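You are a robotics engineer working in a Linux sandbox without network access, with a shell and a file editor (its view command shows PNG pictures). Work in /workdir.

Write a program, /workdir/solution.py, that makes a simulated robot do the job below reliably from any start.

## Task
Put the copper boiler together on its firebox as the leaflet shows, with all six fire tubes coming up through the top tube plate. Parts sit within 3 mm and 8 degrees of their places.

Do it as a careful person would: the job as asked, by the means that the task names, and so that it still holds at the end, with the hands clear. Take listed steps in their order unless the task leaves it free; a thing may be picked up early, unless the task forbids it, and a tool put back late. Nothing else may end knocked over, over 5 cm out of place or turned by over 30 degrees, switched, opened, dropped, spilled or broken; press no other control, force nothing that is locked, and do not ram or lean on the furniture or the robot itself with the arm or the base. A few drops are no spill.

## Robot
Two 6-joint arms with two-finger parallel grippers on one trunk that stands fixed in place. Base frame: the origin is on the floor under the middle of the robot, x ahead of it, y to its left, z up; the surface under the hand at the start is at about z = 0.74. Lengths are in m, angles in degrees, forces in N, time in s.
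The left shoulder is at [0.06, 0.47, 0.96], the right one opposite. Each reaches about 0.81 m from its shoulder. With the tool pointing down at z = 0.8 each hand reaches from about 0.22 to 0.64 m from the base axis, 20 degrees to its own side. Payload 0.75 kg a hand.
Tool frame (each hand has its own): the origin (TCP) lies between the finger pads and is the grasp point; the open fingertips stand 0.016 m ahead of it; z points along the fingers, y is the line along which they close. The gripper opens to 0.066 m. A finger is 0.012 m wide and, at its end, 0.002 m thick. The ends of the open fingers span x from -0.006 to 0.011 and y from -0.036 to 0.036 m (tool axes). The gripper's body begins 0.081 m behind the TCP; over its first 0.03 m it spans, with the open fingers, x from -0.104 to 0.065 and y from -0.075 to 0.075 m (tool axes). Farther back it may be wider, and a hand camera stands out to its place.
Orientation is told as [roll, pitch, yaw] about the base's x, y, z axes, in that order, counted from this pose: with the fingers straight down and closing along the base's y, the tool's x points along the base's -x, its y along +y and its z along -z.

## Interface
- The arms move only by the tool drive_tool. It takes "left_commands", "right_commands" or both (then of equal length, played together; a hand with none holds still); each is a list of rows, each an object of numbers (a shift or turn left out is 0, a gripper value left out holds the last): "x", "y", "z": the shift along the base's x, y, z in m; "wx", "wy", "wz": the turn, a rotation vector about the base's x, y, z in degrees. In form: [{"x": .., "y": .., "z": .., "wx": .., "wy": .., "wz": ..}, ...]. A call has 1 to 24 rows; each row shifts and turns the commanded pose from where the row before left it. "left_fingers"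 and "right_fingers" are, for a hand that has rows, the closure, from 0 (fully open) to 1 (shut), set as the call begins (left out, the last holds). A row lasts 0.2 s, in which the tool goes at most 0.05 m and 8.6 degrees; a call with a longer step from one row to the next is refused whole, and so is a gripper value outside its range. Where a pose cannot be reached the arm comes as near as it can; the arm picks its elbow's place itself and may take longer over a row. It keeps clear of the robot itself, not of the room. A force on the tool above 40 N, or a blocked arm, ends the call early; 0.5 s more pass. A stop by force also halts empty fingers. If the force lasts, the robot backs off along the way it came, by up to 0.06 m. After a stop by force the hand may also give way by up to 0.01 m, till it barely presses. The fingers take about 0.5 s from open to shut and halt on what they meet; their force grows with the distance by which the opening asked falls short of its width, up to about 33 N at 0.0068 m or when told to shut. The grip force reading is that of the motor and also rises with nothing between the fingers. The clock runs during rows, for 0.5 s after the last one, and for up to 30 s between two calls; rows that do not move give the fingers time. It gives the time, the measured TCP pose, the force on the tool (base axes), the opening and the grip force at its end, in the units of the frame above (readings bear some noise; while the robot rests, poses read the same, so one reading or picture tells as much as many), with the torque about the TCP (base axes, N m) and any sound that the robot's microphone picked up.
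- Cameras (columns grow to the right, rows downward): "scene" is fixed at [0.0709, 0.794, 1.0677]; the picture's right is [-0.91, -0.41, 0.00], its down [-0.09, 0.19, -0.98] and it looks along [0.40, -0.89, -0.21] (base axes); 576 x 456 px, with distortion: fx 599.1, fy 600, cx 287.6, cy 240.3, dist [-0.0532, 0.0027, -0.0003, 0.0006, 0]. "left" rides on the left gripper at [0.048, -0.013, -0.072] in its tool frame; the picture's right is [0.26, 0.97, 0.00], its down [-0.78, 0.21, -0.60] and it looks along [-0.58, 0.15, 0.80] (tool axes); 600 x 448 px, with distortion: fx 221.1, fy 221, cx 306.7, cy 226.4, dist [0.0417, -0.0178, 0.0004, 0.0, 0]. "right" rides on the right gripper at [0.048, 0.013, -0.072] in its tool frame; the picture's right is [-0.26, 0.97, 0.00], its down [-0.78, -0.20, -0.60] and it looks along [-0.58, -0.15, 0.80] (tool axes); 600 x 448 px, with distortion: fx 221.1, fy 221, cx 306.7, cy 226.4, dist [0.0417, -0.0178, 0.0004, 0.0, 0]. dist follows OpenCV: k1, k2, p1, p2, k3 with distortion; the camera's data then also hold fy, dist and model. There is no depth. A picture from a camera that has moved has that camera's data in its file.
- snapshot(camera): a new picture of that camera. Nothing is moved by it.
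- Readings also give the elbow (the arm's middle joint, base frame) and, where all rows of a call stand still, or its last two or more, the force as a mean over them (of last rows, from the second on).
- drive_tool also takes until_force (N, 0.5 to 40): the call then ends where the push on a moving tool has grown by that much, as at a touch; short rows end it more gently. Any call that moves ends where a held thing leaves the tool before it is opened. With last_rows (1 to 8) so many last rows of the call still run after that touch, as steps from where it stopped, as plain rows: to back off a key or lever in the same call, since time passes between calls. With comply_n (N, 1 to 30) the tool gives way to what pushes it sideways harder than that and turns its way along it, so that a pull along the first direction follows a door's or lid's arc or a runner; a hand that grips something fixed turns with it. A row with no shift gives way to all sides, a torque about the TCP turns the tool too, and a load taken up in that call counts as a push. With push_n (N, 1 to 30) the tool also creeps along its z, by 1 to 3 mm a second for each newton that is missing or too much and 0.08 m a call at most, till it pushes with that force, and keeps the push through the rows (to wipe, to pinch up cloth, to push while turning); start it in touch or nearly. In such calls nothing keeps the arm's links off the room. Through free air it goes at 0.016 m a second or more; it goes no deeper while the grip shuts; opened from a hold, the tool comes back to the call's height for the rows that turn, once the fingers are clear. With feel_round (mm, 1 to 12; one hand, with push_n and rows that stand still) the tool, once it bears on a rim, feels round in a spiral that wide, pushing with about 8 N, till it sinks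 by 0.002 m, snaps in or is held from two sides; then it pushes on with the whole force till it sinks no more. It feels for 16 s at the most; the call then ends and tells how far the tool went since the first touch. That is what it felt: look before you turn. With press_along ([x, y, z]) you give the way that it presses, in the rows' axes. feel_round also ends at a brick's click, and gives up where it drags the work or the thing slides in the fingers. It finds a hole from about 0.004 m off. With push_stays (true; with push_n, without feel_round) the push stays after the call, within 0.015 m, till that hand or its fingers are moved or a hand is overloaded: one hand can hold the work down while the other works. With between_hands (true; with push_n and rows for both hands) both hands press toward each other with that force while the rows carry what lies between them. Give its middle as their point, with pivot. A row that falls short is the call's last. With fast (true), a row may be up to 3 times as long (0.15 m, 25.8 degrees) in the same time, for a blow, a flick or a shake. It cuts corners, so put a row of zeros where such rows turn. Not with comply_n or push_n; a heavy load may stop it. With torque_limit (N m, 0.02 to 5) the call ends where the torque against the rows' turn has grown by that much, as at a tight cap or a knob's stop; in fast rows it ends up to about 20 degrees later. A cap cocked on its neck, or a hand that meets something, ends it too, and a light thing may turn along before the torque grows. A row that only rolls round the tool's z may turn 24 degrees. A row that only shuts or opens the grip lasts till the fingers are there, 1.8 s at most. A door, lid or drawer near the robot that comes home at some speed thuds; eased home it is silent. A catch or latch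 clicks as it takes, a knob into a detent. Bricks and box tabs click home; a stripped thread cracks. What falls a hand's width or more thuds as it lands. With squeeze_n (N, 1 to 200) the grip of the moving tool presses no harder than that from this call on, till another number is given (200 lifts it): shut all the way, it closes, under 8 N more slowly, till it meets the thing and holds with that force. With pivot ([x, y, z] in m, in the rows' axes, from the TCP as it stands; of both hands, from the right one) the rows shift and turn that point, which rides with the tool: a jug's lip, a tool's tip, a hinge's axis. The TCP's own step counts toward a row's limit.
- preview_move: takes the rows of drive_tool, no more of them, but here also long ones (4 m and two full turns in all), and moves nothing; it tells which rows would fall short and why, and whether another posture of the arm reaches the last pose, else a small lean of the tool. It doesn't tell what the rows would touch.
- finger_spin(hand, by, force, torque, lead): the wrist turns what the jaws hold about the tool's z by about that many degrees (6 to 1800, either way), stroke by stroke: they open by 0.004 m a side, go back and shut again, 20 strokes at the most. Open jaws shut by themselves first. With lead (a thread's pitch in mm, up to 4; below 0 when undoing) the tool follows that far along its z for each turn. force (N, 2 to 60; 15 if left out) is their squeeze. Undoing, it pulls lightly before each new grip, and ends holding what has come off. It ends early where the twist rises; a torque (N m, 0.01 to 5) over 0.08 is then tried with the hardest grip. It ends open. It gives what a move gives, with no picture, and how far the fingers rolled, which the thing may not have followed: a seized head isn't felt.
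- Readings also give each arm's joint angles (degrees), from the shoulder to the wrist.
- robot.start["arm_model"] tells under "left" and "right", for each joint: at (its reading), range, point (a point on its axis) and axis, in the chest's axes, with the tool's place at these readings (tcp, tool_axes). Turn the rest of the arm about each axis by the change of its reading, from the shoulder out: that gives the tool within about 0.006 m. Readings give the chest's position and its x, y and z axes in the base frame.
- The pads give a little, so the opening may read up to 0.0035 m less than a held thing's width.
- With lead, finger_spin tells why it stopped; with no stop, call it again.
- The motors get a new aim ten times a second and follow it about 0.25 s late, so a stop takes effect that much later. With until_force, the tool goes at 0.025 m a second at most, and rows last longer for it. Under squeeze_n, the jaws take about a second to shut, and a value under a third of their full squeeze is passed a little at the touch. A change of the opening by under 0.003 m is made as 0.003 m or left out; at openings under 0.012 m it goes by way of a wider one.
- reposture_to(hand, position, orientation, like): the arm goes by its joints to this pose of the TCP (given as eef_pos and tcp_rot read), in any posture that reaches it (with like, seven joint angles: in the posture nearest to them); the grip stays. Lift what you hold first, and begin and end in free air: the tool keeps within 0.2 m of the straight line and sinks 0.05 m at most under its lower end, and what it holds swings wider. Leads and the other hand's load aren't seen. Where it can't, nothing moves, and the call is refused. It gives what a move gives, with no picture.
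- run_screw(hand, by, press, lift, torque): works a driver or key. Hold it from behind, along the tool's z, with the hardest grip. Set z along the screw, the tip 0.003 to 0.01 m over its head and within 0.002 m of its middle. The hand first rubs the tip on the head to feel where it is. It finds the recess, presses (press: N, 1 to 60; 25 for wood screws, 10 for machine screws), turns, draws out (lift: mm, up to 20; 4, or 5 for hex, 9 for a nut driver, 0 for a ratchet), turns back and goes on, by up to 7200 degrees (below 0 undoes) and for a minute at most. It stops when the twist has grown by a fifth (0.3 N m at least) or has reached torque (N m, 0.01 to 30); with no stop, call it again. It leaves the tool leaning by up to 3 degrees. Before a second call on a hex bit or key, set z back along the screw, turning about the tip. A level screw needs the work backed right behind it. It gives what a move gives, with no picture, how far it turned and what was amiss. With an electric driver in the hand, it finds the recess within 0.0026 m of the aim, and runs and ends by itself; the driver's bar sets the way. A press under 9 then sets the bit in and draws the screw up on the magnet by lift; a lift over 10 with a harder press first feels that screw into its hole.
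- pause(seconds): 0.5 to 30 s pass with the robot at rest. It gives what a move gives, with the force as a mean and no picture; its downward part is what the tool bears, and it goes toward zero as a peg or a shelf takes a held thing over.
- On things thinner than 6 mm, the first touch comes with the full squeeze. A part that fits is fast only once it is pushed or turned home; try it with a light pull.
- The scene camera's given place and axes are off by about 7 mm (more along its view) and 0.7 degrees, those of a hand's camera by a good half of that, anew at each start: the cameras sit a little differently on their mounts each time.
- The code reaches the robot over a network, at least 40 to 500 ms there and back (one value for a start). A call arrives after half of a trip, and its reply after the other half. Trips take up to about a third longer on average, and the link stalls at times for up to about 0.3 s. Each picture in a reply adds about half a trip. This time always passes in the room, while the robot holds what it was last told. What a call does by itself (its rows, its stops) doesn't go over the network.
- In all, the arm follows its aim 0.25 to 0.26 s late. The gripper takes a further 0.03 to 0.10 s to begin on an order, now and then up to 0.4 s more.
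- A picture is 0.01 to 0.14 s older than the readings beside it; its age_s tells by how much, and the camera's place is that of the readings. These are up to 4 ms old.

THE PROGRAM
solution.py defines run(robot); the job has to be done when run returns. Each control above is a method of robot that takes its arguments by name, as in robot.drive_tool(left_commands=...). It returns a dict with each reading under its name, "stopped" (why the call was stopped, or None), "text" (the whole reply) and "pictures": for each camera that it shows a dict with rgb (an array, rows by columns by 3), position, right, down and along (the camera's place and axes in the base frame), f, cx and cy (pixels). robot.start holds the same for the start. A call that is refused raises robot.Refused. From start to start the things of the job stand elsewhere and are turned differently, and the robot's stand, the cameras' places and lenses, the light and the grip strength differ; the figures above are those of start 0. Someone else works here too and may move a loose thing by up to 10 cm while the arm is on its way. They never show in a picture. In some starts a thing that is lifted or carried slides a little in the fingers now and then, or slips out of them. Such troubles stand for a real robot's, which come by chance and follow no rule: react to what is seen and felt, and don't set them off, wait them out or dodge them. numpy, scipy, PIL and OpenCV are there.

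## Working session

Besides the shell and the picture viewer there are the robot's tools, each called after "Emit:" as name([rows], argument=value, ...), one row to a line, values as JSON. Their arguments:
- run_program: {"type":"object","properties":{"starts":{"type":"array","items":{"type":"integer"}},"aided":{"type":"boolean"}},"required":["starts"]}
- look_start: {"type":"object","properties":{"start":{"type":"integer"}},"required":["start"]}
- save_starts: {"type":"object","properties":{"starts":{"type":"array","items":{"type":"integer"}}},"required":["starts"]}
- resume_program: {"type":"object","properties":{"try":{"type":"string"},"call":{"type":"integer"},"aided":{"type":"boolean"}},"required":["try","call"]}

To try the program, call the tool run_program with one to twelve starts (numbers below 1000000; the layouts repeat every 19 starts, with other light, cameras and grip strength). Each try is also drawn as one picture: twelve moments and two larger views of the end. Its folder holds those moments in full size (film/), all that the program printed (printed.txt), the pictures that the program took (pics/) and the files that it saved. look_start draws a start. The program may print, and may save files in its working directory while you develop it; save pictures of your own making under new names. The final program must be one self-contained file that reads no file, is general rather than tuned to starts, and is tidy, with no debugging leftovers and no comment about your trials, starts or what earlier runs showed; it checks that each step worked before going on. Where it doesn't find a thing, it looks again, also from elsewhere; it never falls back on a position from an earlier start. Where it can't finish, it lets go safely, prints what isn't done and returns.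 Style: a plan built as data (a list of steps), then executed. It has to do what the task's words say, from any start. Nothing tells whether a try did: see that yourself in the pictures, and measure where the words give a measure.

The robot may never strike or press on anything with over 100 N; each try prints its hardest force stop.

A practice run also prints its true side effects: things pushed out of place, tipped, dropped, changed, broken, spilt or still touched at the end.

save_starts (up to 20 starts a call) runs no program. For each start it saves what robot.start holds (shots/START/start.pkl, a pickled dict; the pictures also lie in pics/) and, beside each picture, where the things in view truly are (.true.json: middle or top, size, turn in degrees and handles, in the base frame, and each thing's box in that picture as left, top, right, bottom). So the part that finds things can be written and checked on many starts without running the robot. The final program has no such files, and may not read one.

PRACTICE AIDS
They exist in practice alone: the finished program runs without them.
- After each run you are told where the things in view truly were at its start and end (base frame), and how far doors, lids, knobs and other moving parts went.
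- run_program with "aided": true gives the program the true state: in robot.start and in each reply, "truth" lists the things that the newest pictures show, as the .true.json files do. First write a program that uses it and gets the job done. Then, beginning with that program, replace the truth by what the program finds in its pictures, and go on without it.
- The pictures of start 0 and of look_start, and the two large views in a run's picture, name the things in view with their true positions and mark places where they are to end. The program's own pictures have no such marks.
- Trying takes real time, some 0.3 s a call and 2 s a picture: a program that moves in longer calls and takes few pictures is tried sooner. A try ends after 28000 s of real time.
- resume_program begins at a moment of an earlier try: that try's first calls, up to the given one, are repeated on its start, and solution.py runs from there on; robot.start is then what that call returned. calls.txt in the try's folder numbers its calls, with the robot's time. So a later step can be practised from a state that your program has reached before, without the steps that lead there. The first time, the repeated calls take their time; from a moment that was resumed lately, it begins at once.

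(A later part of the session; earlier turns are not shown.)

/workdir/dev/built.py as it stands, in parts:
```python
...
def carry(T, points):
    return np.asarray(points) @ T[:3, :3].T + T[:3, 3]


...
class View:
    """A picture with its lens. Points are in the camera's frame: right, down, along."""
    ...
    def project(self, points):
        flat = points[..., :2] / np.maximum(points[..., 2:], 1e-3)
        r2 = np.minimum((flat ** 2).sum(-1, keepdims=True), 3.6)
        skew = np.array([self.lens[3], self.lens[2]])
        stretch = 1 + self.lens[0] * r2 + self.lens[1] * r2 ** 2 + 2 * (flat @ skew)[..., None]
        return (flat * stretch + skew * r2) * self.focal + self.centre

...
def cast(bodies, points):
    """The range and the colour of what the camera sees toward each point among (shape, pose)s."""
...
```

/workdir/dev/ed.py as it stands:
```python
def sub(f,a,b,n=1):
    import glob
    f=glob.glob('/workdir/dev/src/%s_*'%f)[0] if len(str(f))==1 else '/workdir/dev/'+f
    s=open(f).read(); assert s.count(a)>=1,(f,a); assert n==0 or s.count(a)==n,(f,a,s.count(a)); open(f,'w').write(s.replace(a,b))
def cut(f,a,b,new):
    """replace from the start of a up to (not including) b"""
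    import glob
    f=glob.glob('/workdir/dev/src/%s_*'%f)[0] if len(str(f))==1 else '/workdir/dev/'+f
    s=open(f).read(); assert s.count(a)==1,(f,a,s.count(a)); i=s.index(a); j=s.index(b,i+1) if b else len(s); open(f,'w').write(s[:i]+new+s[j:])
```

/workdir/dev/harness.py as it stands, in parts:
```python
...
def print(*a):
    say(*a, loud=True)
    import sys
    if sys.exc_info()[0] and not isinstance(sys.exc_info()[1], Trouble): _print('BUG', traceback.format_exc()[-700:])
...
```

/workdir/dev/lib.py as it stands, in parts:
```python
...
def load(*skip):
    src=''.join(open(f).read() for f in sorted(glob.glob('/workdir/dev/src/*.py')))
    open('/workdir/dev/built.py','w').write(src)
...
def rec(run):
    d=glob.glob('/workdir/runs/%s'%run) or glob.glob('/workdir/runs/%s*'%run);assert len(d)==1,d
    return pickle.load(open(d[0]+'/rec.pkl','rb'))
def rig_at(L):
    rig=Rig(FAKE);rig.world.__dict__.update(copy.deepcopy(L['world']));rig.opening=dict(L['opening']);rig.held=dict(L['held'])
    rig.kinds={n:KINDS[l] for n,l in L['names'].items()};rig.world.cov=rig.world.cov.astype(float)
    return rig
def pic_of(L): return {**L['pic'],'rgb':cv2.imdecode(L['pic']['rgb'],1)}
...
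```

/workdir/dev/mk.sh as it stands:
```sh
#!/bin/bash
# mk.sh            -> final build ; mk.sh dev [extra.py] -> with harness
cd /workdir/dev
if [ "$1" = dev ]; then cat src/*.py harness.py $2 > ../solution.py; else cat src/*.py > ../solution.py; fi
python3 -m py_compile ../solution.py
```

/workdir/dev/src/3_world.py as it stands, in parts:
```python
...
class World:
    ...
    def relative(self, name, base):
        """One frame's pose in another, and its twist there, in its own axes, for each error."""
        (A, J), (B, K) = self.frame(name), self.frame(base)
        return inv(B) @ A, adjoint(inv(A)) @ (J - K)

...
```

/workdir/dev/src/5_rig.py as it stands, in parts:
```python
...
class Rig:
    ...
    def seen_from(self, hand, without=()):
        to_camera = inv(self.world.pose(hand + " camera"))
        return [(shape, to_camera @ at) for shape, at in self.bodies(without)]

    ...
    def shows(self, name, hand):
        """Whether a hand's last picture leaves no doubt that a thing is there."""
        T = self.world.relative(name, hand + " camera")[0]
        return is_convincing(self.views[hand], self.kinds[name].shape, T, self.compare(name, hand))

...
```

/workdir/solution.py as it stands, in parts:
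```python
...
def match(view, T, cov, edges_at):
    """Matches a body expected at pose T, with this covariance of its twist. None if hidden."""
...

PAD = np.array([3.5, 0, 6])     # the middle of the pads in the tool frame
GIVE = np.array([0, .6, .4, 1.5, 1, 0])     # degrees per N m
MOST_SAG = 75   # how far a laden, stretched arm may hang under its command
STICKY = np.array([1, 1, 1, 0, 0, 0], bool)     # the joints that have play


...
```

Emit:
run_program(starts=[57,58,60,62,64,65,68,69,71,72,73,74], aided=true)

```text
start 57: the program ran to its end; ended at 838 s after 373 calls; force stops 0; side effects: none; picture: runs/023_start57/film.png
truly, at the start (base frame, m): copper fire tube middle [0.421, 0.102, 0.795], turned -90.0 degrees; copper fire tube middle [0.421, -0.168, 0.795], turned -90.0 degrees; copper fire tube middle [0.455, 0.102, 0.795], turned -90.0 degrees; copper fire tube middle [0.455, -0.168, 0.795], turned -90.0 degrees; copper fire tube middle [0.489, 0.102, 0.795], turned -90.0 degrees; copper fire tube middle [0.489, -0.168, 0.795], turned -90.0 degrees; copper boiler shell middle [0.515, 0.264, 0.794], turned -107.0 degrees; top tube plate middle [0.364, -0.304, 0.762], turned -66.0 degrees; black smoke hood middle [0.558, -0.316, 0.769], turned 158.0 degrees; brass topped funnel pipe middle [0.376, 0.313, 0.772], turned 34.0 degrees; boiler firebox middle [0.485, -0.033, 0.784], turned -90.0 degrees; boiler kit board middle [0.435, -0.033, 0.754], turned -90.0 degrees; boiler leaflet middle [0.697, -0.033, 0.873], turned -90.0 degrees
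truly, at the end (base frame, m): copper boiler shell middle [0.485, -0.033, 0.838], turned -100.0 degrees; top tube plate middle [0.485, -0.033, 0.89], turned -30.0 degrees; black smoke hood middle [0.485, -0.033, 0.907], turned 165.0 degrees; brass topped funnel pipe middle [0.485, -0.034, 0.946], turned -33.0 degrees; boiler kit board middle [0.435, -0.033, 0.754], turned -90.0 degrees; boiler firebox middle [0.485, -0.033, 0.784], turned -90.0 degrees
[373] The boiler is put together.
calls 373 strokes 11 cpu 78

start 58: the program ran to its end; ended at 753 s after 351 calls; force stops 0; side effects: none; picture: runs/023_start58/film.png
truly, at the start (base frame, m): copper fire tube middle [0.421, 0.102, 0.795], turned -90.0 degrees; copper fire tube middle [0.421, -0.168, 0.795], turned -90.0 degrees; copper fire tube middle [0.455, 0.102, 0.795], turned -90.0 degrees; copper fire tube middle [0.455, -0.168, 0.795], turned -90.0 degrees; copper fire tube middle [0.489, 0.102, 0.795], turned -90.0 degrees; copper fire tube middle [0.489, -0.168, 0.795], turned -90.0 degrees; copper boiler shell middle [0.367, 0.265, 0.794], turned 62.0 degrees; top tube plate middle [0.404, -0.362, 0.76], turned -24.0 degrees; black smoke hood middle [0.496, -0.332, 0.769], turned 70.0 degrees; brass topped funnel pipe middle [0.451, 0.265, 0.781], turned 94.0 degrees; boiler firebox middle [0.485, -0.033, 0.784], turned -90.0 degrees; boiler kit board middle [0.435, -0.033, 0.754], turned -90.0 degrees; boiler leaflet middle [0.697, -0.033, 0.873], turned -90.0 degrees
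truly, at the end (base frame, m): copper boiler shell middle [0.485, -0.033, 0.838], turned -9.0 degrees; top tube plate middle [0.485, -0.033, 0.89], turned -30.0 degrees; black smoke hood middle [0.485, -0.033, 0.907], turned 137.0 degrees; brass topped funnel pipe middle [0.485, -0.033, 0.946], turned 117.0 degrees; boiler kit board middle [0.435, -0.033, 0.754], turned -90.0 degrees; boiler firebox middle [0.485, -0.033, 0.784], turned -90.0 degrees
[351] The boiler is put together.
calls 351 strokes 11 cpu 66

start 60: the program ran to its end; ended at 810 s after 369 calls; force stops 0; side effects: none; picture: runs/023_start60/film.png
truly, at the start (base frame, m): copper fire tube middle [0.371, 0.052, 0.795], turned -90.0 degrees; copper fire tube middle [0.371, -0.218, 0.795], turned -90.0 degrees; copper fire tube middle [0.405, 0.052, 0.795], turned -90.0 degrees; copper fire tube middle [0.405, -0.218, 0.795], turned -90.0 degrees; copper fire tube middle [0.439, 0.052, 0.795], turned -90.0 degrees; copper fire tube middle [0.439, -0.218, 0.795], turned -90.0 degrees; copper boiler shell middle [0.477, 0.255, 0.791], turned 78.0 degrees; top tube plate middle [0.391, -0.325, 0.762], turned 45.0 degrees; black smoke hood middle [0.424, -0.423, 0.765], turned -84.0 degrees; brass topped funnel pipe middle [0.296, 0.268, 0.772], turned 150.0 degrees; boiler firebox middle [0.435, -0.083, 0.784], turned -90.0 degrees; boiler kit board middle [0.385, -0.083, 0.754], turned -90.0 degrees; boiler leaflet middle [0.647, -0.089, 0.873], turned -91.0 degrees
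truly, at the end (base frame, m): copper boiler shell middle [0.435, -0.083, 0.838], turned -5.0 degrees; top tube plate middle [0.435, -0.083, 0.89], turned -30.0 degrees; black smoke hood middle [0.435, -0.083, 0.907], turned -89.0 degrees; brass topped funnel pipe middle [0.435, -0.083, 0.946], turned 178.0 degrees; boiler kit board middle [0.385, -0.083, 0.754], turned -90.0 degrees; boiler firebox middle [0.435, -0.083, 0.784], turned -90.0 degrees
[369] The boiler is put together.
calls 369 strokes 11 cpu 85

start 62: the program ran to its end; ended at 806 s after 368 calls; force stops 0; side effects: none; picture: runs/023_start62/film.png
truly, at the start (base frame, m): copper fire tube middle [0.321, 0.102, 0.795], turned -90.0 degrees; copper fire tube middle [0.321, -0.168, 0.795], turned -90.0 degrees; copper fire tube middle [0.355, 0.102, 0.795], turned -90.0 degrees; copper fire tube middle [0.355, -0.168, 0.795], turned -90.0 degrees; copper fire tube middle [0.389, 0.102, 0.795], turned -90.0 degrees; copper fire tube middle [0.389, -0.168, 0.795], turned -90.0 degrees; copper boiler shell middle [0.299, 0.302, 0.791], turned -99.0 degrees; top tube plate middle [0.267, -0.288, 0.762], turned 8.0 degrees; black smoke hood middle [0.404, -0.376, 0.765], turned -117.0 degrees; brass topped funnel pipe middle [0.456, 0.279, 0.781], turned -34.0 degrees; boiler firebox middle [0.385, -0.033, 0.784], turned -90.0 degrees; boiler kit board middle [0.335, -0.033, 0.754], turned -90.0 degrees; boiler leaflet middle [0.597, -0.033, 0.873], turned -90.0 degrees
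truly, at the end (base frame, m): copper boiler shell middle [0.385, -0.033, 0.838], turned -86.0 degrees; top tube plate middle [0.385, -0.032, 0.89], turned -89.0 degrees; black smoke hood middle [0.385, -0.032, 0.907], turned -118.0 degrees; brass topped funnel pipe middle [0.385, -0.032, 0.946], turned -111.0 degrees; boiler firebox middle [0.385, -0.033, 0.784], turned -90.0 degrees; boiler kit board middle [0.335, -0.033, 0.754], turned -90.0 degrees
[368] The boiler is put together.
calls 368 strokes 11 cpu 73

start 64: the program ran to its end; ended at 726 s after 376 calls; force stops 0; side effects: none; picture: runs/023_start64/film.png
truly, at the start (base frame, m): copper fire tube middle [0.421, 0.052, 0.795], turned -90.0 degrees; copper fire tube middle [0.421, -0.218, 0.795], turned -90.0 degrees; copper fire tube middle [0.455, 0.052, 0.795], turned -90.0 degrees; copper fire tube middle [0.455, -0.218, 0.795], turned -90.0 degrees; copper fire tube middle [0.489, 0.052, 0.795], turned -90.0 degrees; copper fire tube middle [0.489, -0.218, 0.795], turned -90.0 degrees; copper boiler shell middle [0.479, 0.154, 0.794], turned -64.0 degrees; top tube plate middle [0.379, -0.418, 0.759], turned 121.0 degrees; black smoke hood middle [0.482, -0.371, 0.769], turned -17.0 degrees; brass topped funnel pipe middle [0.383, 0.218, 0.781], turned -96.0 degrees; boiler kit board middle [0.435, -0.083, 0.754], turned -90.0 degrees; boiler firebox middle [0.485, -0.083, 0.784], turned -90.0 degrees; boiler leaflet middle [0.701, -0.071, 0.873], turned -90.0 degrees
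truly, at the end (base frame, m): copper boiler shell middle [0.485, -0.083, 0.838], turned -33.0 degrees; top tube plate middle [0.484, -0.083, 0.89], turned 90.0 degrees; black smoke hood middle [0.484, -0.083, 0.907], turned 53.0 degrees; brass topped funnel pipe middle [0.484, -0.083, 0.946], turned -69.0 degrees; boiler kit board middle [0.435, -0.083, 0.754], turned -90.0 degrees; boiler firebox middle [0.485, -0.083, 0.784], turned -90.0 degrees
[376] The boiler is put together.
calls 376 strokes 13 cpu 75

start 65: the program ran to its end; ended at 759 s after 363 calls; force stops 0; side effects: none; picture: runs/023_start65/film.png
truly, at the start (base frame, m): copper fire tube middle [0.421, 0.002, 0.795], turned -90.0 degrees; copper fire tube middle [0.421, -0.268, 0.795], turned -90.0 degrees; copper fire tube middle [0.455, 0.002, 0.795], turned -90.0 degrees; copper fire tube middle [0.455, -0.268, 0.795], turned -90.0 degrees; copper fire tube middle [0.489, 0.002, 0.795], turned -90.0 degrees; copper fire tube middle [0.489, -0.268, 0.795], turned -90.0 degrees; copper boiler shell middle [0.458, 0.142, 0.794], turned 146.0 degrees; top tube plate middle [0.391, -0.401, 0.762], turned -158.0 degrees; black smoke hood middle [0.559, -0.412, 0.769], turned 28.0 degrees; brass topped funnel pipe middle [0.353, 0.129, 0.781], turned -100.0 degrees; boiler firebox middle [0.485, -0.133, 0.784], turned -90.0 degrees; boiler kit board middle [0.435, -0.133, 0.754], turned -90.0 degrees
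truly, at the end (base frame, m): copper boiler shell middle [0.485, -0.132, 0.838], turned 149.0 degrees; top tube plate middle [0.484, -0.132, 0.89], turned -90.0 degrees; black smoke hood middle [0.484, -0.132, 0.907], turned 84.0 degrees; brass topped funnel pipe middle [0.485, -0.132, 0.946], turned -122.0 degrees; boiler kit board middle [0.435, -0.133, 0.754], turned -90.0 degrees; boiler firebox middle [0.485, -0.133, 0.784], turned -90.0 degrees
[363] The boiler is put together.
calls 363 strokes 11 cpu 63

start 68: the program ran to its end; ended at 774 s after 373 calls; force stops 0; side effects: none; picture: runs/023_start68/film.png
truly, at the start (base frame, m): copper fire tube middle [0.371, 0.052, 0.795], turned -90.0 degrees; copper fire tube middle [0.371, -0.218, 0.795], turned -90.0 degrees; copper fire tube middle [0.405, 0.052, 0.795], turned -90.0 degrees; copper fire tube middle [0.405, -0.218, 0.795], turned -90.0 degrees; copper fire tube middle [0.439, 0.052, 0.795], turned -90.0 degrees; copper fire tube middle [0.439, -0.218, 0.795], turned -90.0 degrees; copper boiler shell middle [0.501, 0.218, 0.794], turned 158.0 degrees; top tube plate middle [0.368, -0.363, 0.762], turned -60.0 degrees; black smoke hood middle [0.499, -0.326, 0.769], turned -111.0 degrees; brass topped funnel pipe middle [0.333, 0.271, 0.752], turned 11.0 degrees; boiler firebox middle [0.435, -0.083, 0.784], turned -90.0 degrees; boiler kit board middle [0.385, -0.083, 0.754], turned -90.0 degrees; boiler leaflet middle [0.649, -0.099, 0.873], turned -89.0 degrees
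truly, at the end (base frame, m): copper boiler shell middle [0.435, -0.083, 0.838], turned 106.0 degrees; top tube plate middle [0.434, -0.083, 0.89], turned 29.0 degrees; black smoke hood middle [0.434, -0.083, 0.907], turned -114.0 degrees; brass topped funnel pipe middle [0.434, -0.083, 0.946], turned 174.0 degrees; boiler kit board middle [0.385, -0.083, 0.754], turned -90.0 degrees; boiler firebox middle [0.435, -0.083, 0.784], turned -90.0 degrees
[373] The boiler is put together.
calls 373 strokes 11 cpu 91

start 69: the program ran to its end; ended at 853 s after 398 calls; force stops 0; side effects: none; picture: runs/023_start69/film.png
truly, at the start (base frame, m): copper fire tube middle [0.371, 0.002, 0.795], turned -90.0 degrees; copper fire tube middle [0.371, -0.268, 0.795], turned -90.0 degrees; copper fire tube middle [0.405, 0.002, 0.795], turned -90.0 degrees; copper fire tube middle [0.405, -0.268, 0.795], turned -90.0 degrees; copper fire tube middle [0.439, 0.002, 0.795], turned -90.0 degrees; copper fire tube middle [0.439, -0.268, 0.795], turned -90.0 degrees; copper boiler shell middle [0.476, 0.172, 0.794], turned -29.0 degrees; top tube plate middle [0.366, -0.435, 0.762], turned 177.0 degrees; black smoke hood middle [0.464, -0.438, 0.769], turned 177.0 degrees; brass topped funnel pipe middle [0.292, 0.131, 0.781], turned -95.0 degrees; boiler firebox middle [0.435, -0.133, 0.784], turned -90.0 degrees; boiler kit board middle [0.385, -0.133, 0.754], turned -90.0 degrees; boiler leaflet middle [0.648, -0.114, 0.873], turned -91.0 degrees
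truly, at the end (base frame, m): copper boiler shell middle [0.435, -0.133, 0.838], turned -30.0 degrees; top tube plate middle [0.434, -0.132, 0.89], turned -90.0 degrees; black smoke hood middle [0.434, -0.132, 0.907], turned -100.0 degrees; brass topped funnel pipe middle [0.434, -0.132, 0.946], turned -54.0 degrees; boiler kit board middle [0.385, -0.133, 0.754], turned -90.0 degrees; boiler firebox middle [0.435, -0.133, 0.784], turned -90.0 degrees
[398] The boiler is put together.
calls 398 strokes 11 cpu 104

start 71: the program ran to its end; ended at 753 s after 372 calls; force stops 0; side effects: none; picture: runs/023_start71/film.png
truly, at the start (base frame, m): copper fire tube middle [0.321, 0.052, 0.795], turned -90.0 degrees; copper fire tube middle [0.321, -0.218, 0.795], turned -90.0 degrees; copper fire tube middle [0.355, 0.052, 0.795], turned -90.0 degrees; copper fire tube middle [0.355, -0.218, 0.795], turned -90.0 degrees; copper fire tube middle [0.389, 0.052, 0.795], turned -90.0 degrees; copper fire tube middle [0.389, -0.218, 0.795], turned -90.0 degrees; copper boiler shell middle [0.424, 0.19, 0.794], turned 143.0 degrees; top tube plate middle [0.345, -0.415, 0.759], turned 39.0 degrees; black smoke hood middle [0.32, -0.319, 0.769], turned 73.0 degrees; brass topped funnel pipe middle [0.294, 0.191, 0.781], turned -170.0 degrees; boiler firebox middle [0.385, -0.083, 0.784], turned -90.0 degrees; boiler kit board middle [0.335, -0.083, 0.754], turned -90.0 degrees; boiler leaflet middle [0.597, -0.083, 0.873], turned -90.0 degrees
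truly, at the end (base frame, m): copper boiler shell middle [0.385, -0.082, 0.838], turned 76.0 degrees; top tube plate middle [0.385, -0.082, 0.89], turned 30.0 degrees; black smoke hood middle [0.385, -0.082, 0.907], turned 30.0 degrees; brass topped funnel pipe middle [0.385, -0.082, 0.946], turned -121.0 degrees; boiler firebox middle [0.385, -0.083, 0.784], turned -90.0 degrees; boiler kit board middle [0.335, -0.083, 0.754], turned -90.0 degrees; boiler leaflet middle [0.597, -0.083, 0.873], turned -90.0 degrees
[372] The boiler is put together.
calls 372 strokes 11 cpu 78

start 72: the program ran to its end; ended at 823 s after 394 calls; force stops 0; side effects: none; picture: runs/023_start72/film.png
truly, at the start (base frame, m): copper fire tube middle [0.371, 0.052, 0.795], turned -90.0 degrees; copper fire tube middle [0.371, -0.218, 0.795], turned -90.0 degrees; copper fire tube middle [0.405, 0.052, 0.795], turned -90.0 degrees; copper fire tube middle [0.405, -0.218, 0.795], turned -90.0 degrees; copper fire tube middle [0.439, 0.052, 0.795], turned -90.0 degrees; copper fire tube middle [0.439, -0.218, 0.795], turned -90.0 degrees; copper boiler shell middle [0.343, 0.158, 0.794], turned 33.0 degrees; top tube plate middle [0.325, -0.411, 0.76], turned 143.0 degrees; black smoke hood middle [0.416, -0.339, 0.769], turned 178.0 degrees; brass topped funnel pipe middle [0.31, 0.271, 0.752], turned -149.0 degrees; boiler firebox middle [0.435, -0.083, 0.784], turned -90.0 degrees; boiler kit board middle [0.385, -0.083, 0.754], turned -90.0 degrees; boiler leaflet middle [0.647, -0.083, 0.873], turned -90.0 degrees
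truly, at the end (base frame, m): copper boiler shell middle [0.435, -0.083, 0.838], turned -18.0 degrees; top tube plate middle [0.436, -0.082, 0.89], turned 150.0 degrees; black smoke hood middle [0.436, -0.083, 0.907], turned 153.0 degrees; brass topped funnel pipe middle [0.436, -0.083, 0.946], turned 65.0 degrees; boiler kit board middle [0.385, -0.083, 0.754], turned -90.0 degrees; boiler firebox middle [0.435, -0.083, 0.784], turned -90.0 degrees
[274] !! stopped in row 6 (right hand): the held thing left the tool; the commanded pose is now the measured one
[274] top tube plate: the right arm was stopped (stopped in row 6 (right hand): the held thing left the tool; the commanded pose is now the measured one).
[394] The boiler is put together.
calls 394 strokes 11 cpu 90

start 73: the program ran to its end; ended at 714 s after 356 calls; force stops 0; side effects: none; picture: runs/023_start73/film.png
truly, at the start (base frame, m): copper fire tube middle [0.321, 0.152, 0.795], turned -90.0 degrees; copper fire tube middle [0.321, -0.118, 0.795], turned -90.0 degrees; copper fire tube middle [0.355, 0.152, 0.795], turned -90.0 degrees; copper fire tube middle [0.355, -0.118, 0.795], turned -90.0 degrees; copper fire tube middle [0.389, 0.152, 0.795], turned -90.0 degrees; copper fire tube middle [0.389, -0.118, 0.795], turned -90.0 degrees; copper boiler shell middle [0.472, 0.304, 0.794], turned 172.0 degrees; top tube plate middle [0.282, -0.284, 0.762], turned -24.0 degrees; black smoke hood middle [0.387, -0.234, 0.769], turned 175.0 degrees; brass topped funnel pipe middle [0.242, 0.371, 0.752], turned 13.0 degrees; boiler firebox middle [0.385, 0.017, 0.784], turned -90.0 degrees; boiler kit board middle [0.335, 0.017, 0.754], turned -90.0 degrees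; boiler leaflet middle [0.597, 0.017, 0.873], turned -90.0 degrees
truly, at the end (base frame, m): copper boiler shell middle [0.385, 0.016, 0.838], turned 164.0 degrees; top tube plate middle [0.385, 0.017, 0.89], turned -90.0 degrees; black smoke hood middle [0.385, 0.017, 0.907], turned -110.0 degrees; brass topped funnel pipe middle [0.385, 0.017, 0.946], turned 117.0 degrees; boiler firebox middle [0.385, 0.017, 0.784], turned -90.0 degrees; boiler kit board middle [0.335, 0.017, 0.754], turned -90.0 degrees; yellow duster middle [0.328, -0.675, 0.766], its own corners [[0.304, -0.721, 0.741], [0.218, -0.661, 0.744], [0.363, -0.682, 0.81], [0.379, -0.762, 0.747]], 19% lying open
[356] The boiler is put together.
calls 356 strokes 11 cpu 81

start 74: the program ran to its end; ended at 896 s after 394 calls; force stops 0; side effects: none; picture: runs/023_start74/film.png
truly, at the start (base frame, m): copper fire tube middle [0.421, 0.102, 0.795], turned -90.0 degrees; copper fire tube middle [0.421, -0.168, 0.795], turned -90.0 degrees; copper fire tube middle [0.455, 0.102, 0.795], turned -90.0 degrees; copper fire tube middle [0.455, -0.168, 0.795], turned -90.0 degrees; copper fire tube middle [0.489, 0.102, 0.795], turned -90.0 degrees; copper fire tube middle [0.489, -0.168, 0.795], turned -90.0 degrees; copper boiler shell middle [0.515, 0.228, 0.794], turned 17.0 degrees; top tube plate middle [0.362, -0.311, 0.762], turned 5.0 degrees; black smoke hood middle [0.513, -0.293, 0.769], turned 165.0 degrees; brass topped funnel pipe middle [0.469, 0.321, 0.772], turned -73.0 degrees; boiler firebox middle [0.485, -0.033, 0.784], turned -90.0 degrees; boiler kit board middle [0.435, -0.033, 0.754], turned -90.0 degrees; boiler leaflet middle [0.697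, -0.097, 0.873], turned -89.0 degrees
truly, at the end (base frame, m): copper boiler shell middle [0.485, -0.033, 0.838], turned -57.0 degrees; top tube plate middle [0.485, -0.033, 0.89], turned -31.0 degrees; black smoke hood middle [0.485, -0.033, 0.907], turned -144.0 degrees; brass topped funnel pipe middle [0.486, -0.033, 0.946], turned -149.0 degrees; boiler kit board middle [0.435, -0.033, 0.754], turned -90.0 degrees; boiler firebox middle [0.485, -0.033, 0.784], turned -90.0 degrees
[394] The boiler is put together.
calls 394 strokes 11 cpu 74
```

```bash
cd /workdir; ls v | head -50; ls runs/023_start72/film | tr '\n' ' '; cat start0/pics/000_scene.json | head -c 600; python3 - <<'E'
import json
t=json.load(open('/workdir/shots/0/pics/000_scene.true.json'))
print(json.dumps(t)[:2500])
E
```

```text
a.png
b.png
scenes1.png
scenes2.png
00_0s.png 01_31s.png 02_80s.png 03_109s.png 04_141s.png 05_205s.png 06_262s.png 07_370s.png 08_457s.png 09_562s.png 10_781s.png 11_823s.png {"position": [0.0709, 0.794, 1.0677], "right": [-0.912, -0.4103, 0.0], "down": [-0.0877, 0.1948, -0.9769], "along": [0.4008, -0.8909, -0.2137], "f": 599.1, "cx": 287.6, "cy": 240.3, "fy": 600.0, "dist": [-0.0532, 0.0027, -0.0003, 0.0006, 0], "model": "radial", "age_s": 0.109}{"time_s": 0.0, "things": [{"name": "copper fire tube", "centre": [0.421, 0.102, 0.795], "size": [0.009, 0.009, 0.085], "yaw": -90.0, "tilt": 0, "foot_top_z": [0.753, 0.838], "box": [266, 285, 273, 335]}, {"name": "copper fire tube", "centre": [0.421, -0.168, 0.795], "size": [0.009, 0.009, 0.085], "yaw": -90.0, "tilt": 0, "foot_top_z": [0.753, 0.838], "box": [334, 244, 341, 284]}, {"name": "copper fire tube", "centre": [0.455, 0.102, 0.795], "size": [0.009, 0.009, 0.085], "yaw": -90.0, "tilt": 0, "foot_top_z": [0.753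, 0.838], "box": [243, 281, 250, 331]}, {"name": "copper fire tube", "centre": [0.455, -0.168, 0.795], "size": [0.009, 0.009, 0.085], "yaw": -90.0, "tilt": 0, "foot_top_z": [0.753, 0.838], "box": [316, 242, 322, 281]}, {"name": "copper fire tube", "centre": [0.489, 0.102, 0.795], "size": [0.009, 0.009, 0.085], "yaw": -90.0, "tilt": 0, "foot_top_z": [0.753, 0.838], "box": [222, 278, 230, 328]}, {"name": "copper fire tube", "centre": [0.489, -0.168, 0.795], "size": [0.009, 0.009, 0.085], "yaw": -90.0, "tilt": 0, "foot_top_z": [0.753, 0.838], "box": [299, 240, 304, 279]}, {"name": "copper boiler shell", "centre": [0.515, 0.264, 0.794], "size": [0.06, 0.06, 0.09], "yaw": -107.0, "tilt": 0, "foot_top_z": [0.749, 0.839], "box": [108, 302, 165, 394]}, {"name": "top tube plate", "centre": [0.364, -0.304, 0.762], "size": [0.06, 0.06, 0.026], "yaw": -66.0, "tilt": 0, "foot_top_z": [0.749, 0.775], "box": [373, 265, 405, 282]}, {"name": "black smoke hood", "centre": [0.558, -0.316, 0.769], "size": [0.06, 0.06, 0.04], "yaw": 158.0, "tilt": 0, "foot_top_z": [0.749, 0.789], "box": [284, 246, 314, 270]}, {"name": "brass topped funnel pipe", "centre": [0.376, 0.313, 0.772], "size": [0.027, 0.027, 0.065], "yaw": 34.0, "tilt": 0, "foot_top_z": [0.74, 0.805], "box": [204, 372, 231, 441]}, {"name": "boiler firebox", "centre": [0.485, -0.033, 0.784], "size": [0.12, 0.11, 0.07], "yaw": -90.0, "tilt": 0, "foot_top_z": [0.749, 0.819], "box": [229, 265, 316, 328]}, {"name": "boiler kit board", "centre": [0.435, -0.033, 0.754], "size": [0.64, 0.29, 0.029], "yaw": -90.0, "tilt": 0, "foot_top_z": [0.74, 0.769], "box": [84, 263, 431, 440]}, {"name": "boiler leaflet", "centre": [0.697, -0.033, 0.873], "size": [0.42, 0.193, 0.265], "yaw": -90.0, "tilt": 0, "foot_top_z": [0.74, 1.005], "box": [29, 141,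 261, 348]}]}
```

View /workdir/runs/023_start72/film.png

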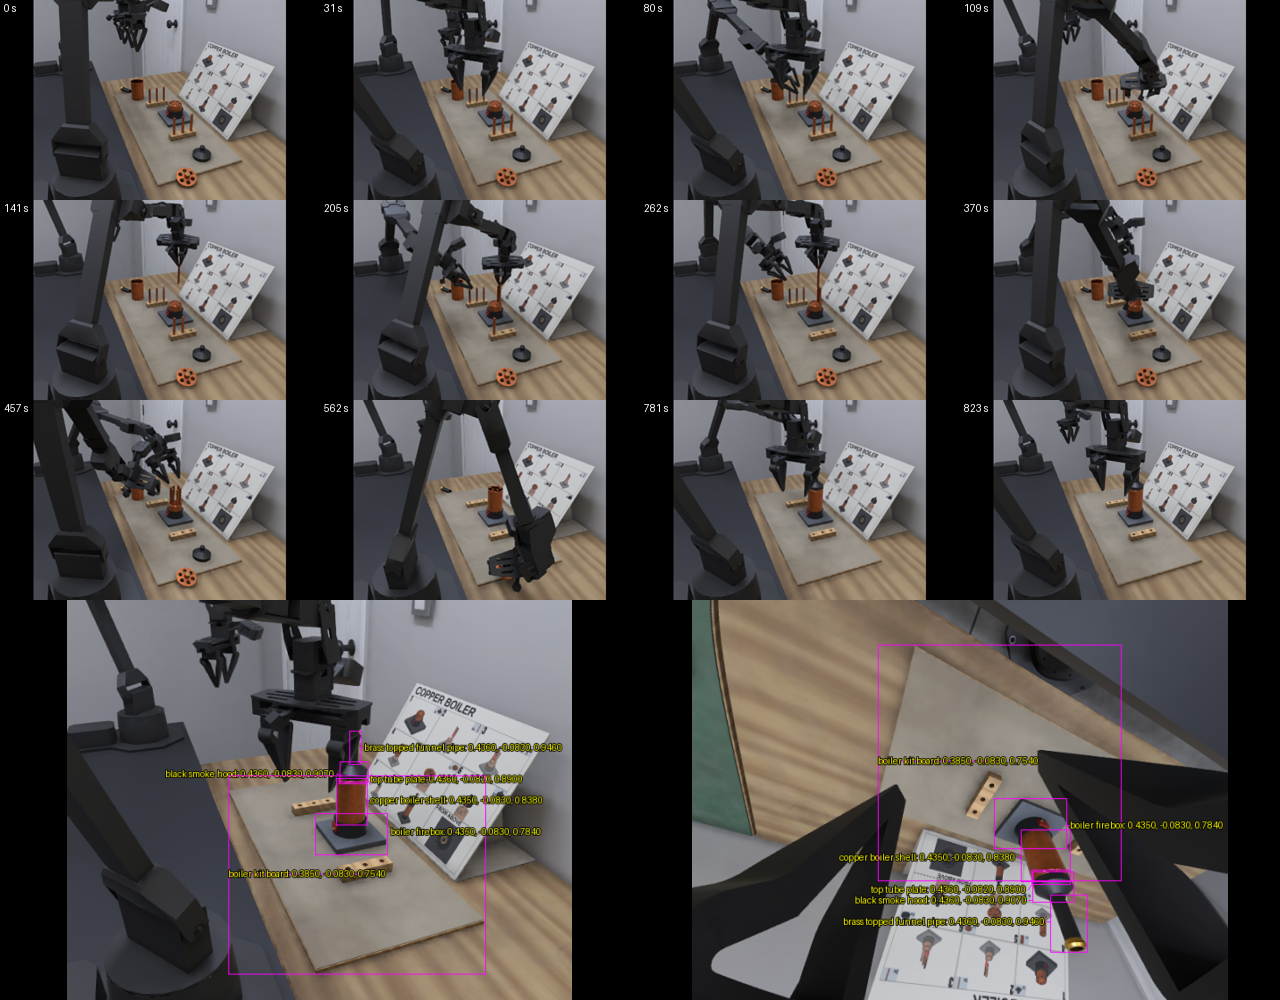

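```bash
cd /workdir/dev; cat > y9.py <<'E'
from lib import *
# rectify the leaflet from many hand-camera pictures and stack the sharpest view for each pixel
acc=None
for run in ('023_start57','023_start58'):
    R=rec(run)
    u,v=np.meshgrid(np.linspace(215,-215,1290),np.linspace(1,0,930))
    P=np.stack([116+v*(240-116)*1.0,u,-9+v*267],-1).reshape(-1,3)
    for L in R['looks'][6:]:
        if 'racks' not in L['names'] or not any(s[0]=='firebox' and s[1] and s[1]>.8 for s in L['seen']): continue
        rig=rig_at(L);p=pic_of(L);vw=View(p);T=rig.world.relative('racks',L['hand']+' camera')[0]
        C=carry(T,P[::997]);ok=vw.shows(C)
        if ok.mean()<.8: continue
        px=vw.project(C[ok]);area=cv2.contourArea(cv2.convexHull(px.astype(np.float32)))
        t,c=cast(rig.seen_from(L['hand'],without=['board']),C);free=(t>norm(C,axis=1)).mean()
        sc=area*free**4*ok.mean()**2
        if acc is None or sc>acc[0]: acc=(sc,cv2.remap(p['rgb'][:,:,::-1],vw.project(carry(T,P)).reshape(930,1290,2).astype(np.float32),None,cv2.INTER_CUBIC),run,L['n'])
print(acc[0],acc[2:]);cv2.imwrite('/workdir/v/a.png',acc[1])
E
OMP_NUM_THREADS=1 python3 y9.py
```

```text
28342.60915161477 ('023_start58', 307)
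```

View /workdir/v/a.png

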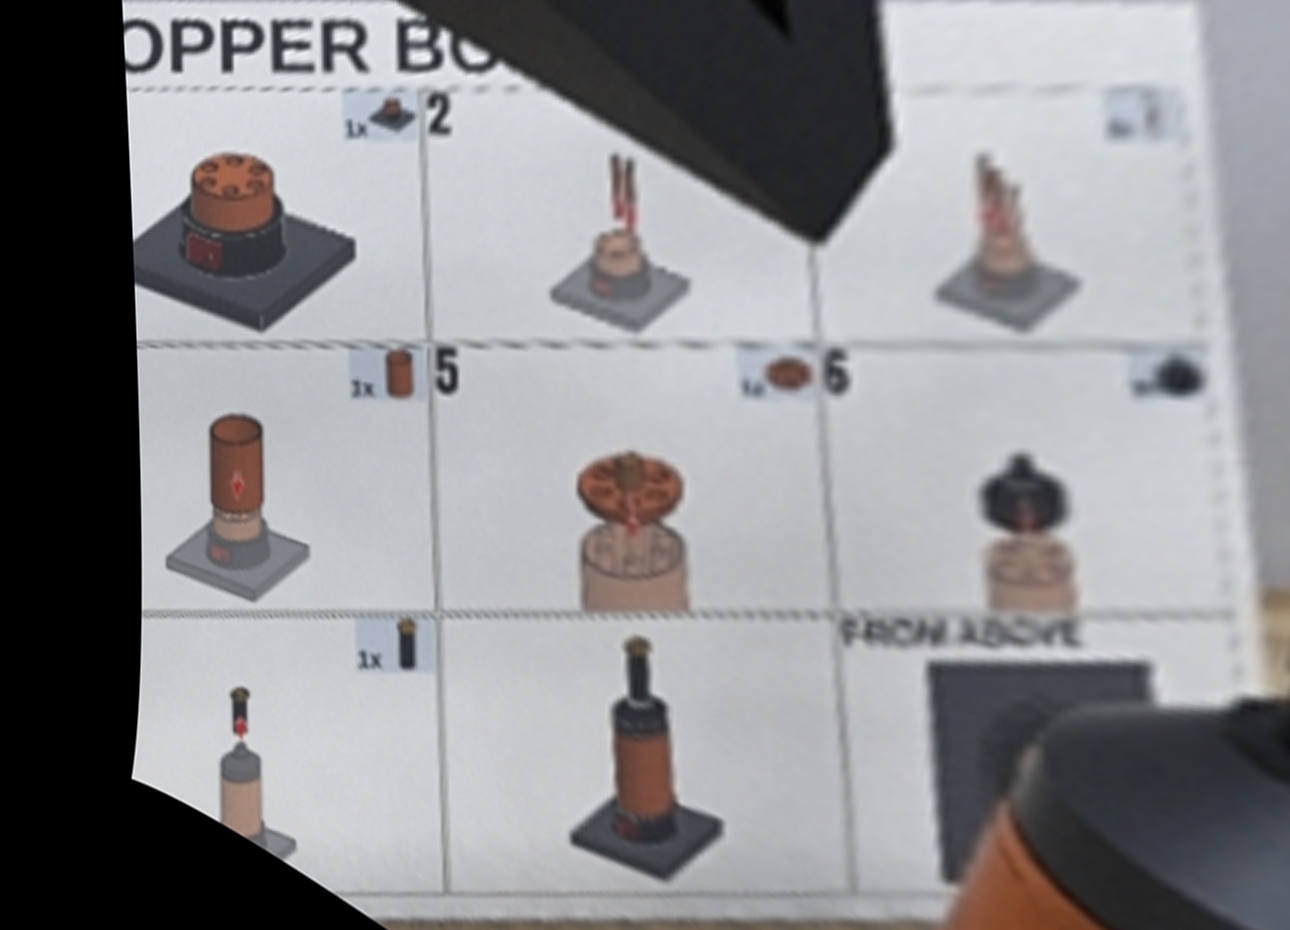

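```bash
cd /workdir/dev; python3 - <<'E'
from ed import *
sub(5,'''PAD = np.array([3.5, 0, 6])     # the middle of the pads in the tool frame
GIVE = np.array([0, .6, .4, 1.5, 1, 0])     # degrees per N m
MOST_SAG = 75   # how far a laden, stretched arm may hang under its command
STICKY = np.array([1, 1, 1, 0, 0, 0], bool)     # the joints that have play
''','''PAD = np.array([3.5, 0, 6])                     # the middle of the pads in the tool frame
GIVE = np.array([0, .6, .4, 1.5, 1, 0])         # of the joints, in degrees per N m
STICKY = np.array([1, 1, 1, 0, 0, 0], bool)     # the joints that have play
MOST_SAG = 75                                   # of a laden, stretched arm under its command
''')
E
./mk.sh; cd ..; wc solution.py; grep -n -i -E "truth|pickle|open\(|start [0-9]|trial|debug|run [0-9]|layout" solution.py; grep -n -B3 -A3 "^# ------" solution.py | grep -c . ; python3 - <<'E'
import re
s=open('/workdir/solution.py').read()
print([s[:m.start()].count('\n')+1 for m in re.finditer(r'\n\n\n\n',s)], [i+1 for i,l in enumerate(s.split('\n')) if l!=l.rstrip()])
L=s.split('\n')
for i,l in enumerate(L):
    if re.match(r'(def|class|@|# ---)',l) and not (L[i-1]=='' and L[i-2]=='') and not L[i-1].startswith('@') and not L[i-2].startswith('# ---'): print(i+1,l)
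E
sed -n '/the kit$/,/^def forward/p' solution.py
```

```text
 1795 10657 85724 solution.py
87
[] []
# ---------------------------------------------------------------- the kit

# The racks' frame and the firebox's lie on the board, with x pointing away from the robot.
WORKPLACE = np.array([400, 0, 749])     # around where the search begins
TABLE = -9                              # the table's top, counted from the board's
HOLES = 18.5 * radial(np.arange(30, 360, 60) * DEG)
RACK_SLOTS = [(x, y, 4) for y in (-135, 135) for x in (-64, -30, 4)]
SURROUNDINGS = Shape(box("wood", (-400, 600), (-900, 900), (-60, TABLE)),
                     box("plain", (-195, 95), (-320, 320), (TABLE, 0)),
                     Block("plain", (113, 310, -245, 245, TABLE), (238, 310, -245, 245, 258)))
FOREARM = Shape(box("robot", (-42, 42), (-42, 42), (0, 300)))
PLATFORM = Shape(box("robot", (-400, 182), (-900, 900), (600, 830)))    # in the base frame

# period: the turn about its axis that maps a thing onto itself, 0 if any does;
# grip: the height on it where the pads take it; width: how thick it is there; weight: in N;
# reversible: either end may be down; rolls: it can lie on its side.
Kind = namedtuple("Kind", "label shape period grip width weight reversible rolls",
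                  defaults=(0, 0, 0, False, False))
RACKS = Kind("tube racks", Shape(box("wood", (-80, 20), (-148, -122), (0, 20), True),
                                 box("wood", (-80, 20), (122, 148), (0, 20), True)), 2 * np.pi)
FIREBOX = Kind("firebox", Shape(box("blue", (-54.8, 54.8), (-59.6, 59.6), (0, 13.8), True),
                                Turned("black", (0, 13.8), (35.6, 13.8), (33.8, 44), (0, 44)),
                                Turned("copper", (0, 44), (27, 44), (27, 69.5), (0, 69.5)),
                                box("robot", (-43, -28), (-16, 16), (12, 40)),
                                marks=hole_marks(4.72, 69.5)), 2 * np.pi)
TUBE = Kind("fire tube", Shape(Turned("copper", (0, .3), (4.35, .3), (4.35, 84.5), (0, 84.5))),
            0, grip=79, width=9, weight=.15, reversible=True, rolls=True)
SHELL = Kind("shell", Shape(Turned("copper", (27.6, .2), (29.9, .2), (29.9, 89.8), (27.6, 89.8))),
             0, grip=70, width=60, weight=2, reversible=True, rolls=True)
PLATE = Kind("top tube plate",
             Shape(Turned("copper", (0, 0), (27.1, 0), (27.1, 5.8), (29.9, 5.8), (29.9, 9.7),
                          (7.7, 9.7), (7.7, 25.5), (0, 25.5)), marks=hole_marks(6.2, 9.7)),
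             60 * DEG, grip=22.5, width=16, weight=.7)
HOOD = Kind("smoke hood",
            Shape(Turned("black", (0, 0), (30, 0), (30, 12.4), (14.7, 25.4), (7.9, 28), (7.9, 39.8),
                         (0, 39.8))),
            0, grip=39.3, width=16, weight=.5)
FUNNEL = Kind("funnel",
              Shape(Turned("black", (0, 0), (10.95, 0), (10.95, 55.9), (0, 55.9)),
                    Turned("brass", (0, 55.9), (11.35, 55.9), (13.55, 60.1), (13.55, 62.2),
                           (11.4, 65), (0, 65))),
              0, grip=42, width=22, weight=.3, rolls=True)


def upended(kind):
    """The pose, in a reversible part, of the same part counted from its other end."""
    return pose(2 * kind.shape.middle[2] * Z, np.pi * X)


# ---------------------------------------------------------------- the plan, in the leaflet's order

# on: what the part goes into or onto. The rest tells where its foot is in the firebox's frame.
# seat: where it ends; over: from where it comes straight down; rims: where it starts to go into or
# over something; let_go: where it is freed.
Step = namedtuple("Step", "label kind on seat over rims let_go")
PLAN = [*(Step(f"fire tube {number}", TUBE, "firebox", HOLES[hole] + 54 * Z, 150, (70,), 62)
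          for number, hole in enumerate((0, 5, 4, 1, 2, 3), 1)),
        Step("shell", SHELL, "firebox", 44 * Z, 160, (139, 70), 45),
        Step("top tube plate", PLATE, "shell", 128 * Z, 165, (139,), 128),
        Step("smoke hood", HOOD, "top tube plate", 138 * Z, 178, (150,), 138),
        Step("funnel", FUNNEL, "smoke hood", 164.5 * Z, 200, (178,), 165)]


# ---------------------------------------------------------------- the arms' geometry

SHOULDER = {hand: np.array([60, 470 * SIDE[hand], 960]) for hand in HANDS}
LINKS = ((0, 0, 0), (0, 0, 0), (59.55, 0, 300), (0, 0, 300), (0, 0, 0), (0, 0, 0))
WRIST_TO_TCP = 200
FULL_OPENING = 66
ARM_WEIGHTS = np.array([7.5, 9.5, 4.9])     # N, lumped at the elbow, the wrist and the tool
SHOULDER_TORQUE = 11.8                      # N m
LOWEST = np.array([-165, -95, 22, -140, 14, -168]) * DEG     # the joint ranges that are used
HIGHEST = np.array([165, 66, 160, 140, 120, 168]) * DEG
SAGS = ((0, 1), (1, 1), (2, 1), (1, 2), (2, 2), (2, 3), (2, 4))     # (point, joint)


def forward(hand, q):
```

```bash
cd /workdir; wc -l solution.py; python3 -c "import ast;ast.parse(open('solution.py').read())"; grep -n "truth\|open(" solution.py | head; md5sum solution.py; sed -n 1,60p solution.py
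```

```text
1795 solution.py
01f7eb213760d29a062b5f80e86845ab  solution.py
"""Puts the copper boiler together on its firebox.

One hand carries a part while the other hand's camera watches. Every picture is matched against
the outlines of the known shapes, and a Kalman filter turns the matches into the true poses of the
hands, the cameras and the parts. Lengths are in mm and angles in radians, except at the robot's
interface.
"""
import heapq
import itertools
from collections import namedtuple
from functools import cache, partial

import cv2
import numpy as np
from numpy.linalg import inv, norm, solve
from scipy.spatial import ConvexHull
from scipy.spatial.transform import Rotation

DEG = np.pi / 180
X, Y, Z = np.eye(3)
HANDS = ("left", "right")
OTHER = {"left": "right", "right": "left"}
SIDE = {"left": 1, "right": -1}


# ---------------------------------------------------------------- poses

def pose(shift=(0, 0, 0), turn=(0, 0, 0)):
    """The 4x4 pose with this origin, turned by this rotation vector."""
    T = np.eye(4)
    T[:3, :3] = cv2.Rodrigues(np.array(turn, float))[0]
    T[:3, 3] = shift
    return T


def turned(axis, angle):
    return pose(turn=axis * angle)


def twisted(twist):
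    return pose(twist[:3], twist[3:])


def turn_of(T):
    return Rotation.from_matrix(T[:3, :3]).as_rotvec()


def between(A, B):
    """The shift and the turn, in base axes, that take pose A to pose B."""
    return B[:3, 3] - A[:3, 3], turn_of(B[:3, :3] @ A[:3, :3].T)


def blend(A, B, share):
    shift, turn = between(A, B)
    return pose(A[:3, 3] + share * shift, share * turn) @ pose(-A[:3, 3]) @ A


def carry(T, points):
    return np.asarray(points) @ T[:3, :3].T + T[:3, 3]
```

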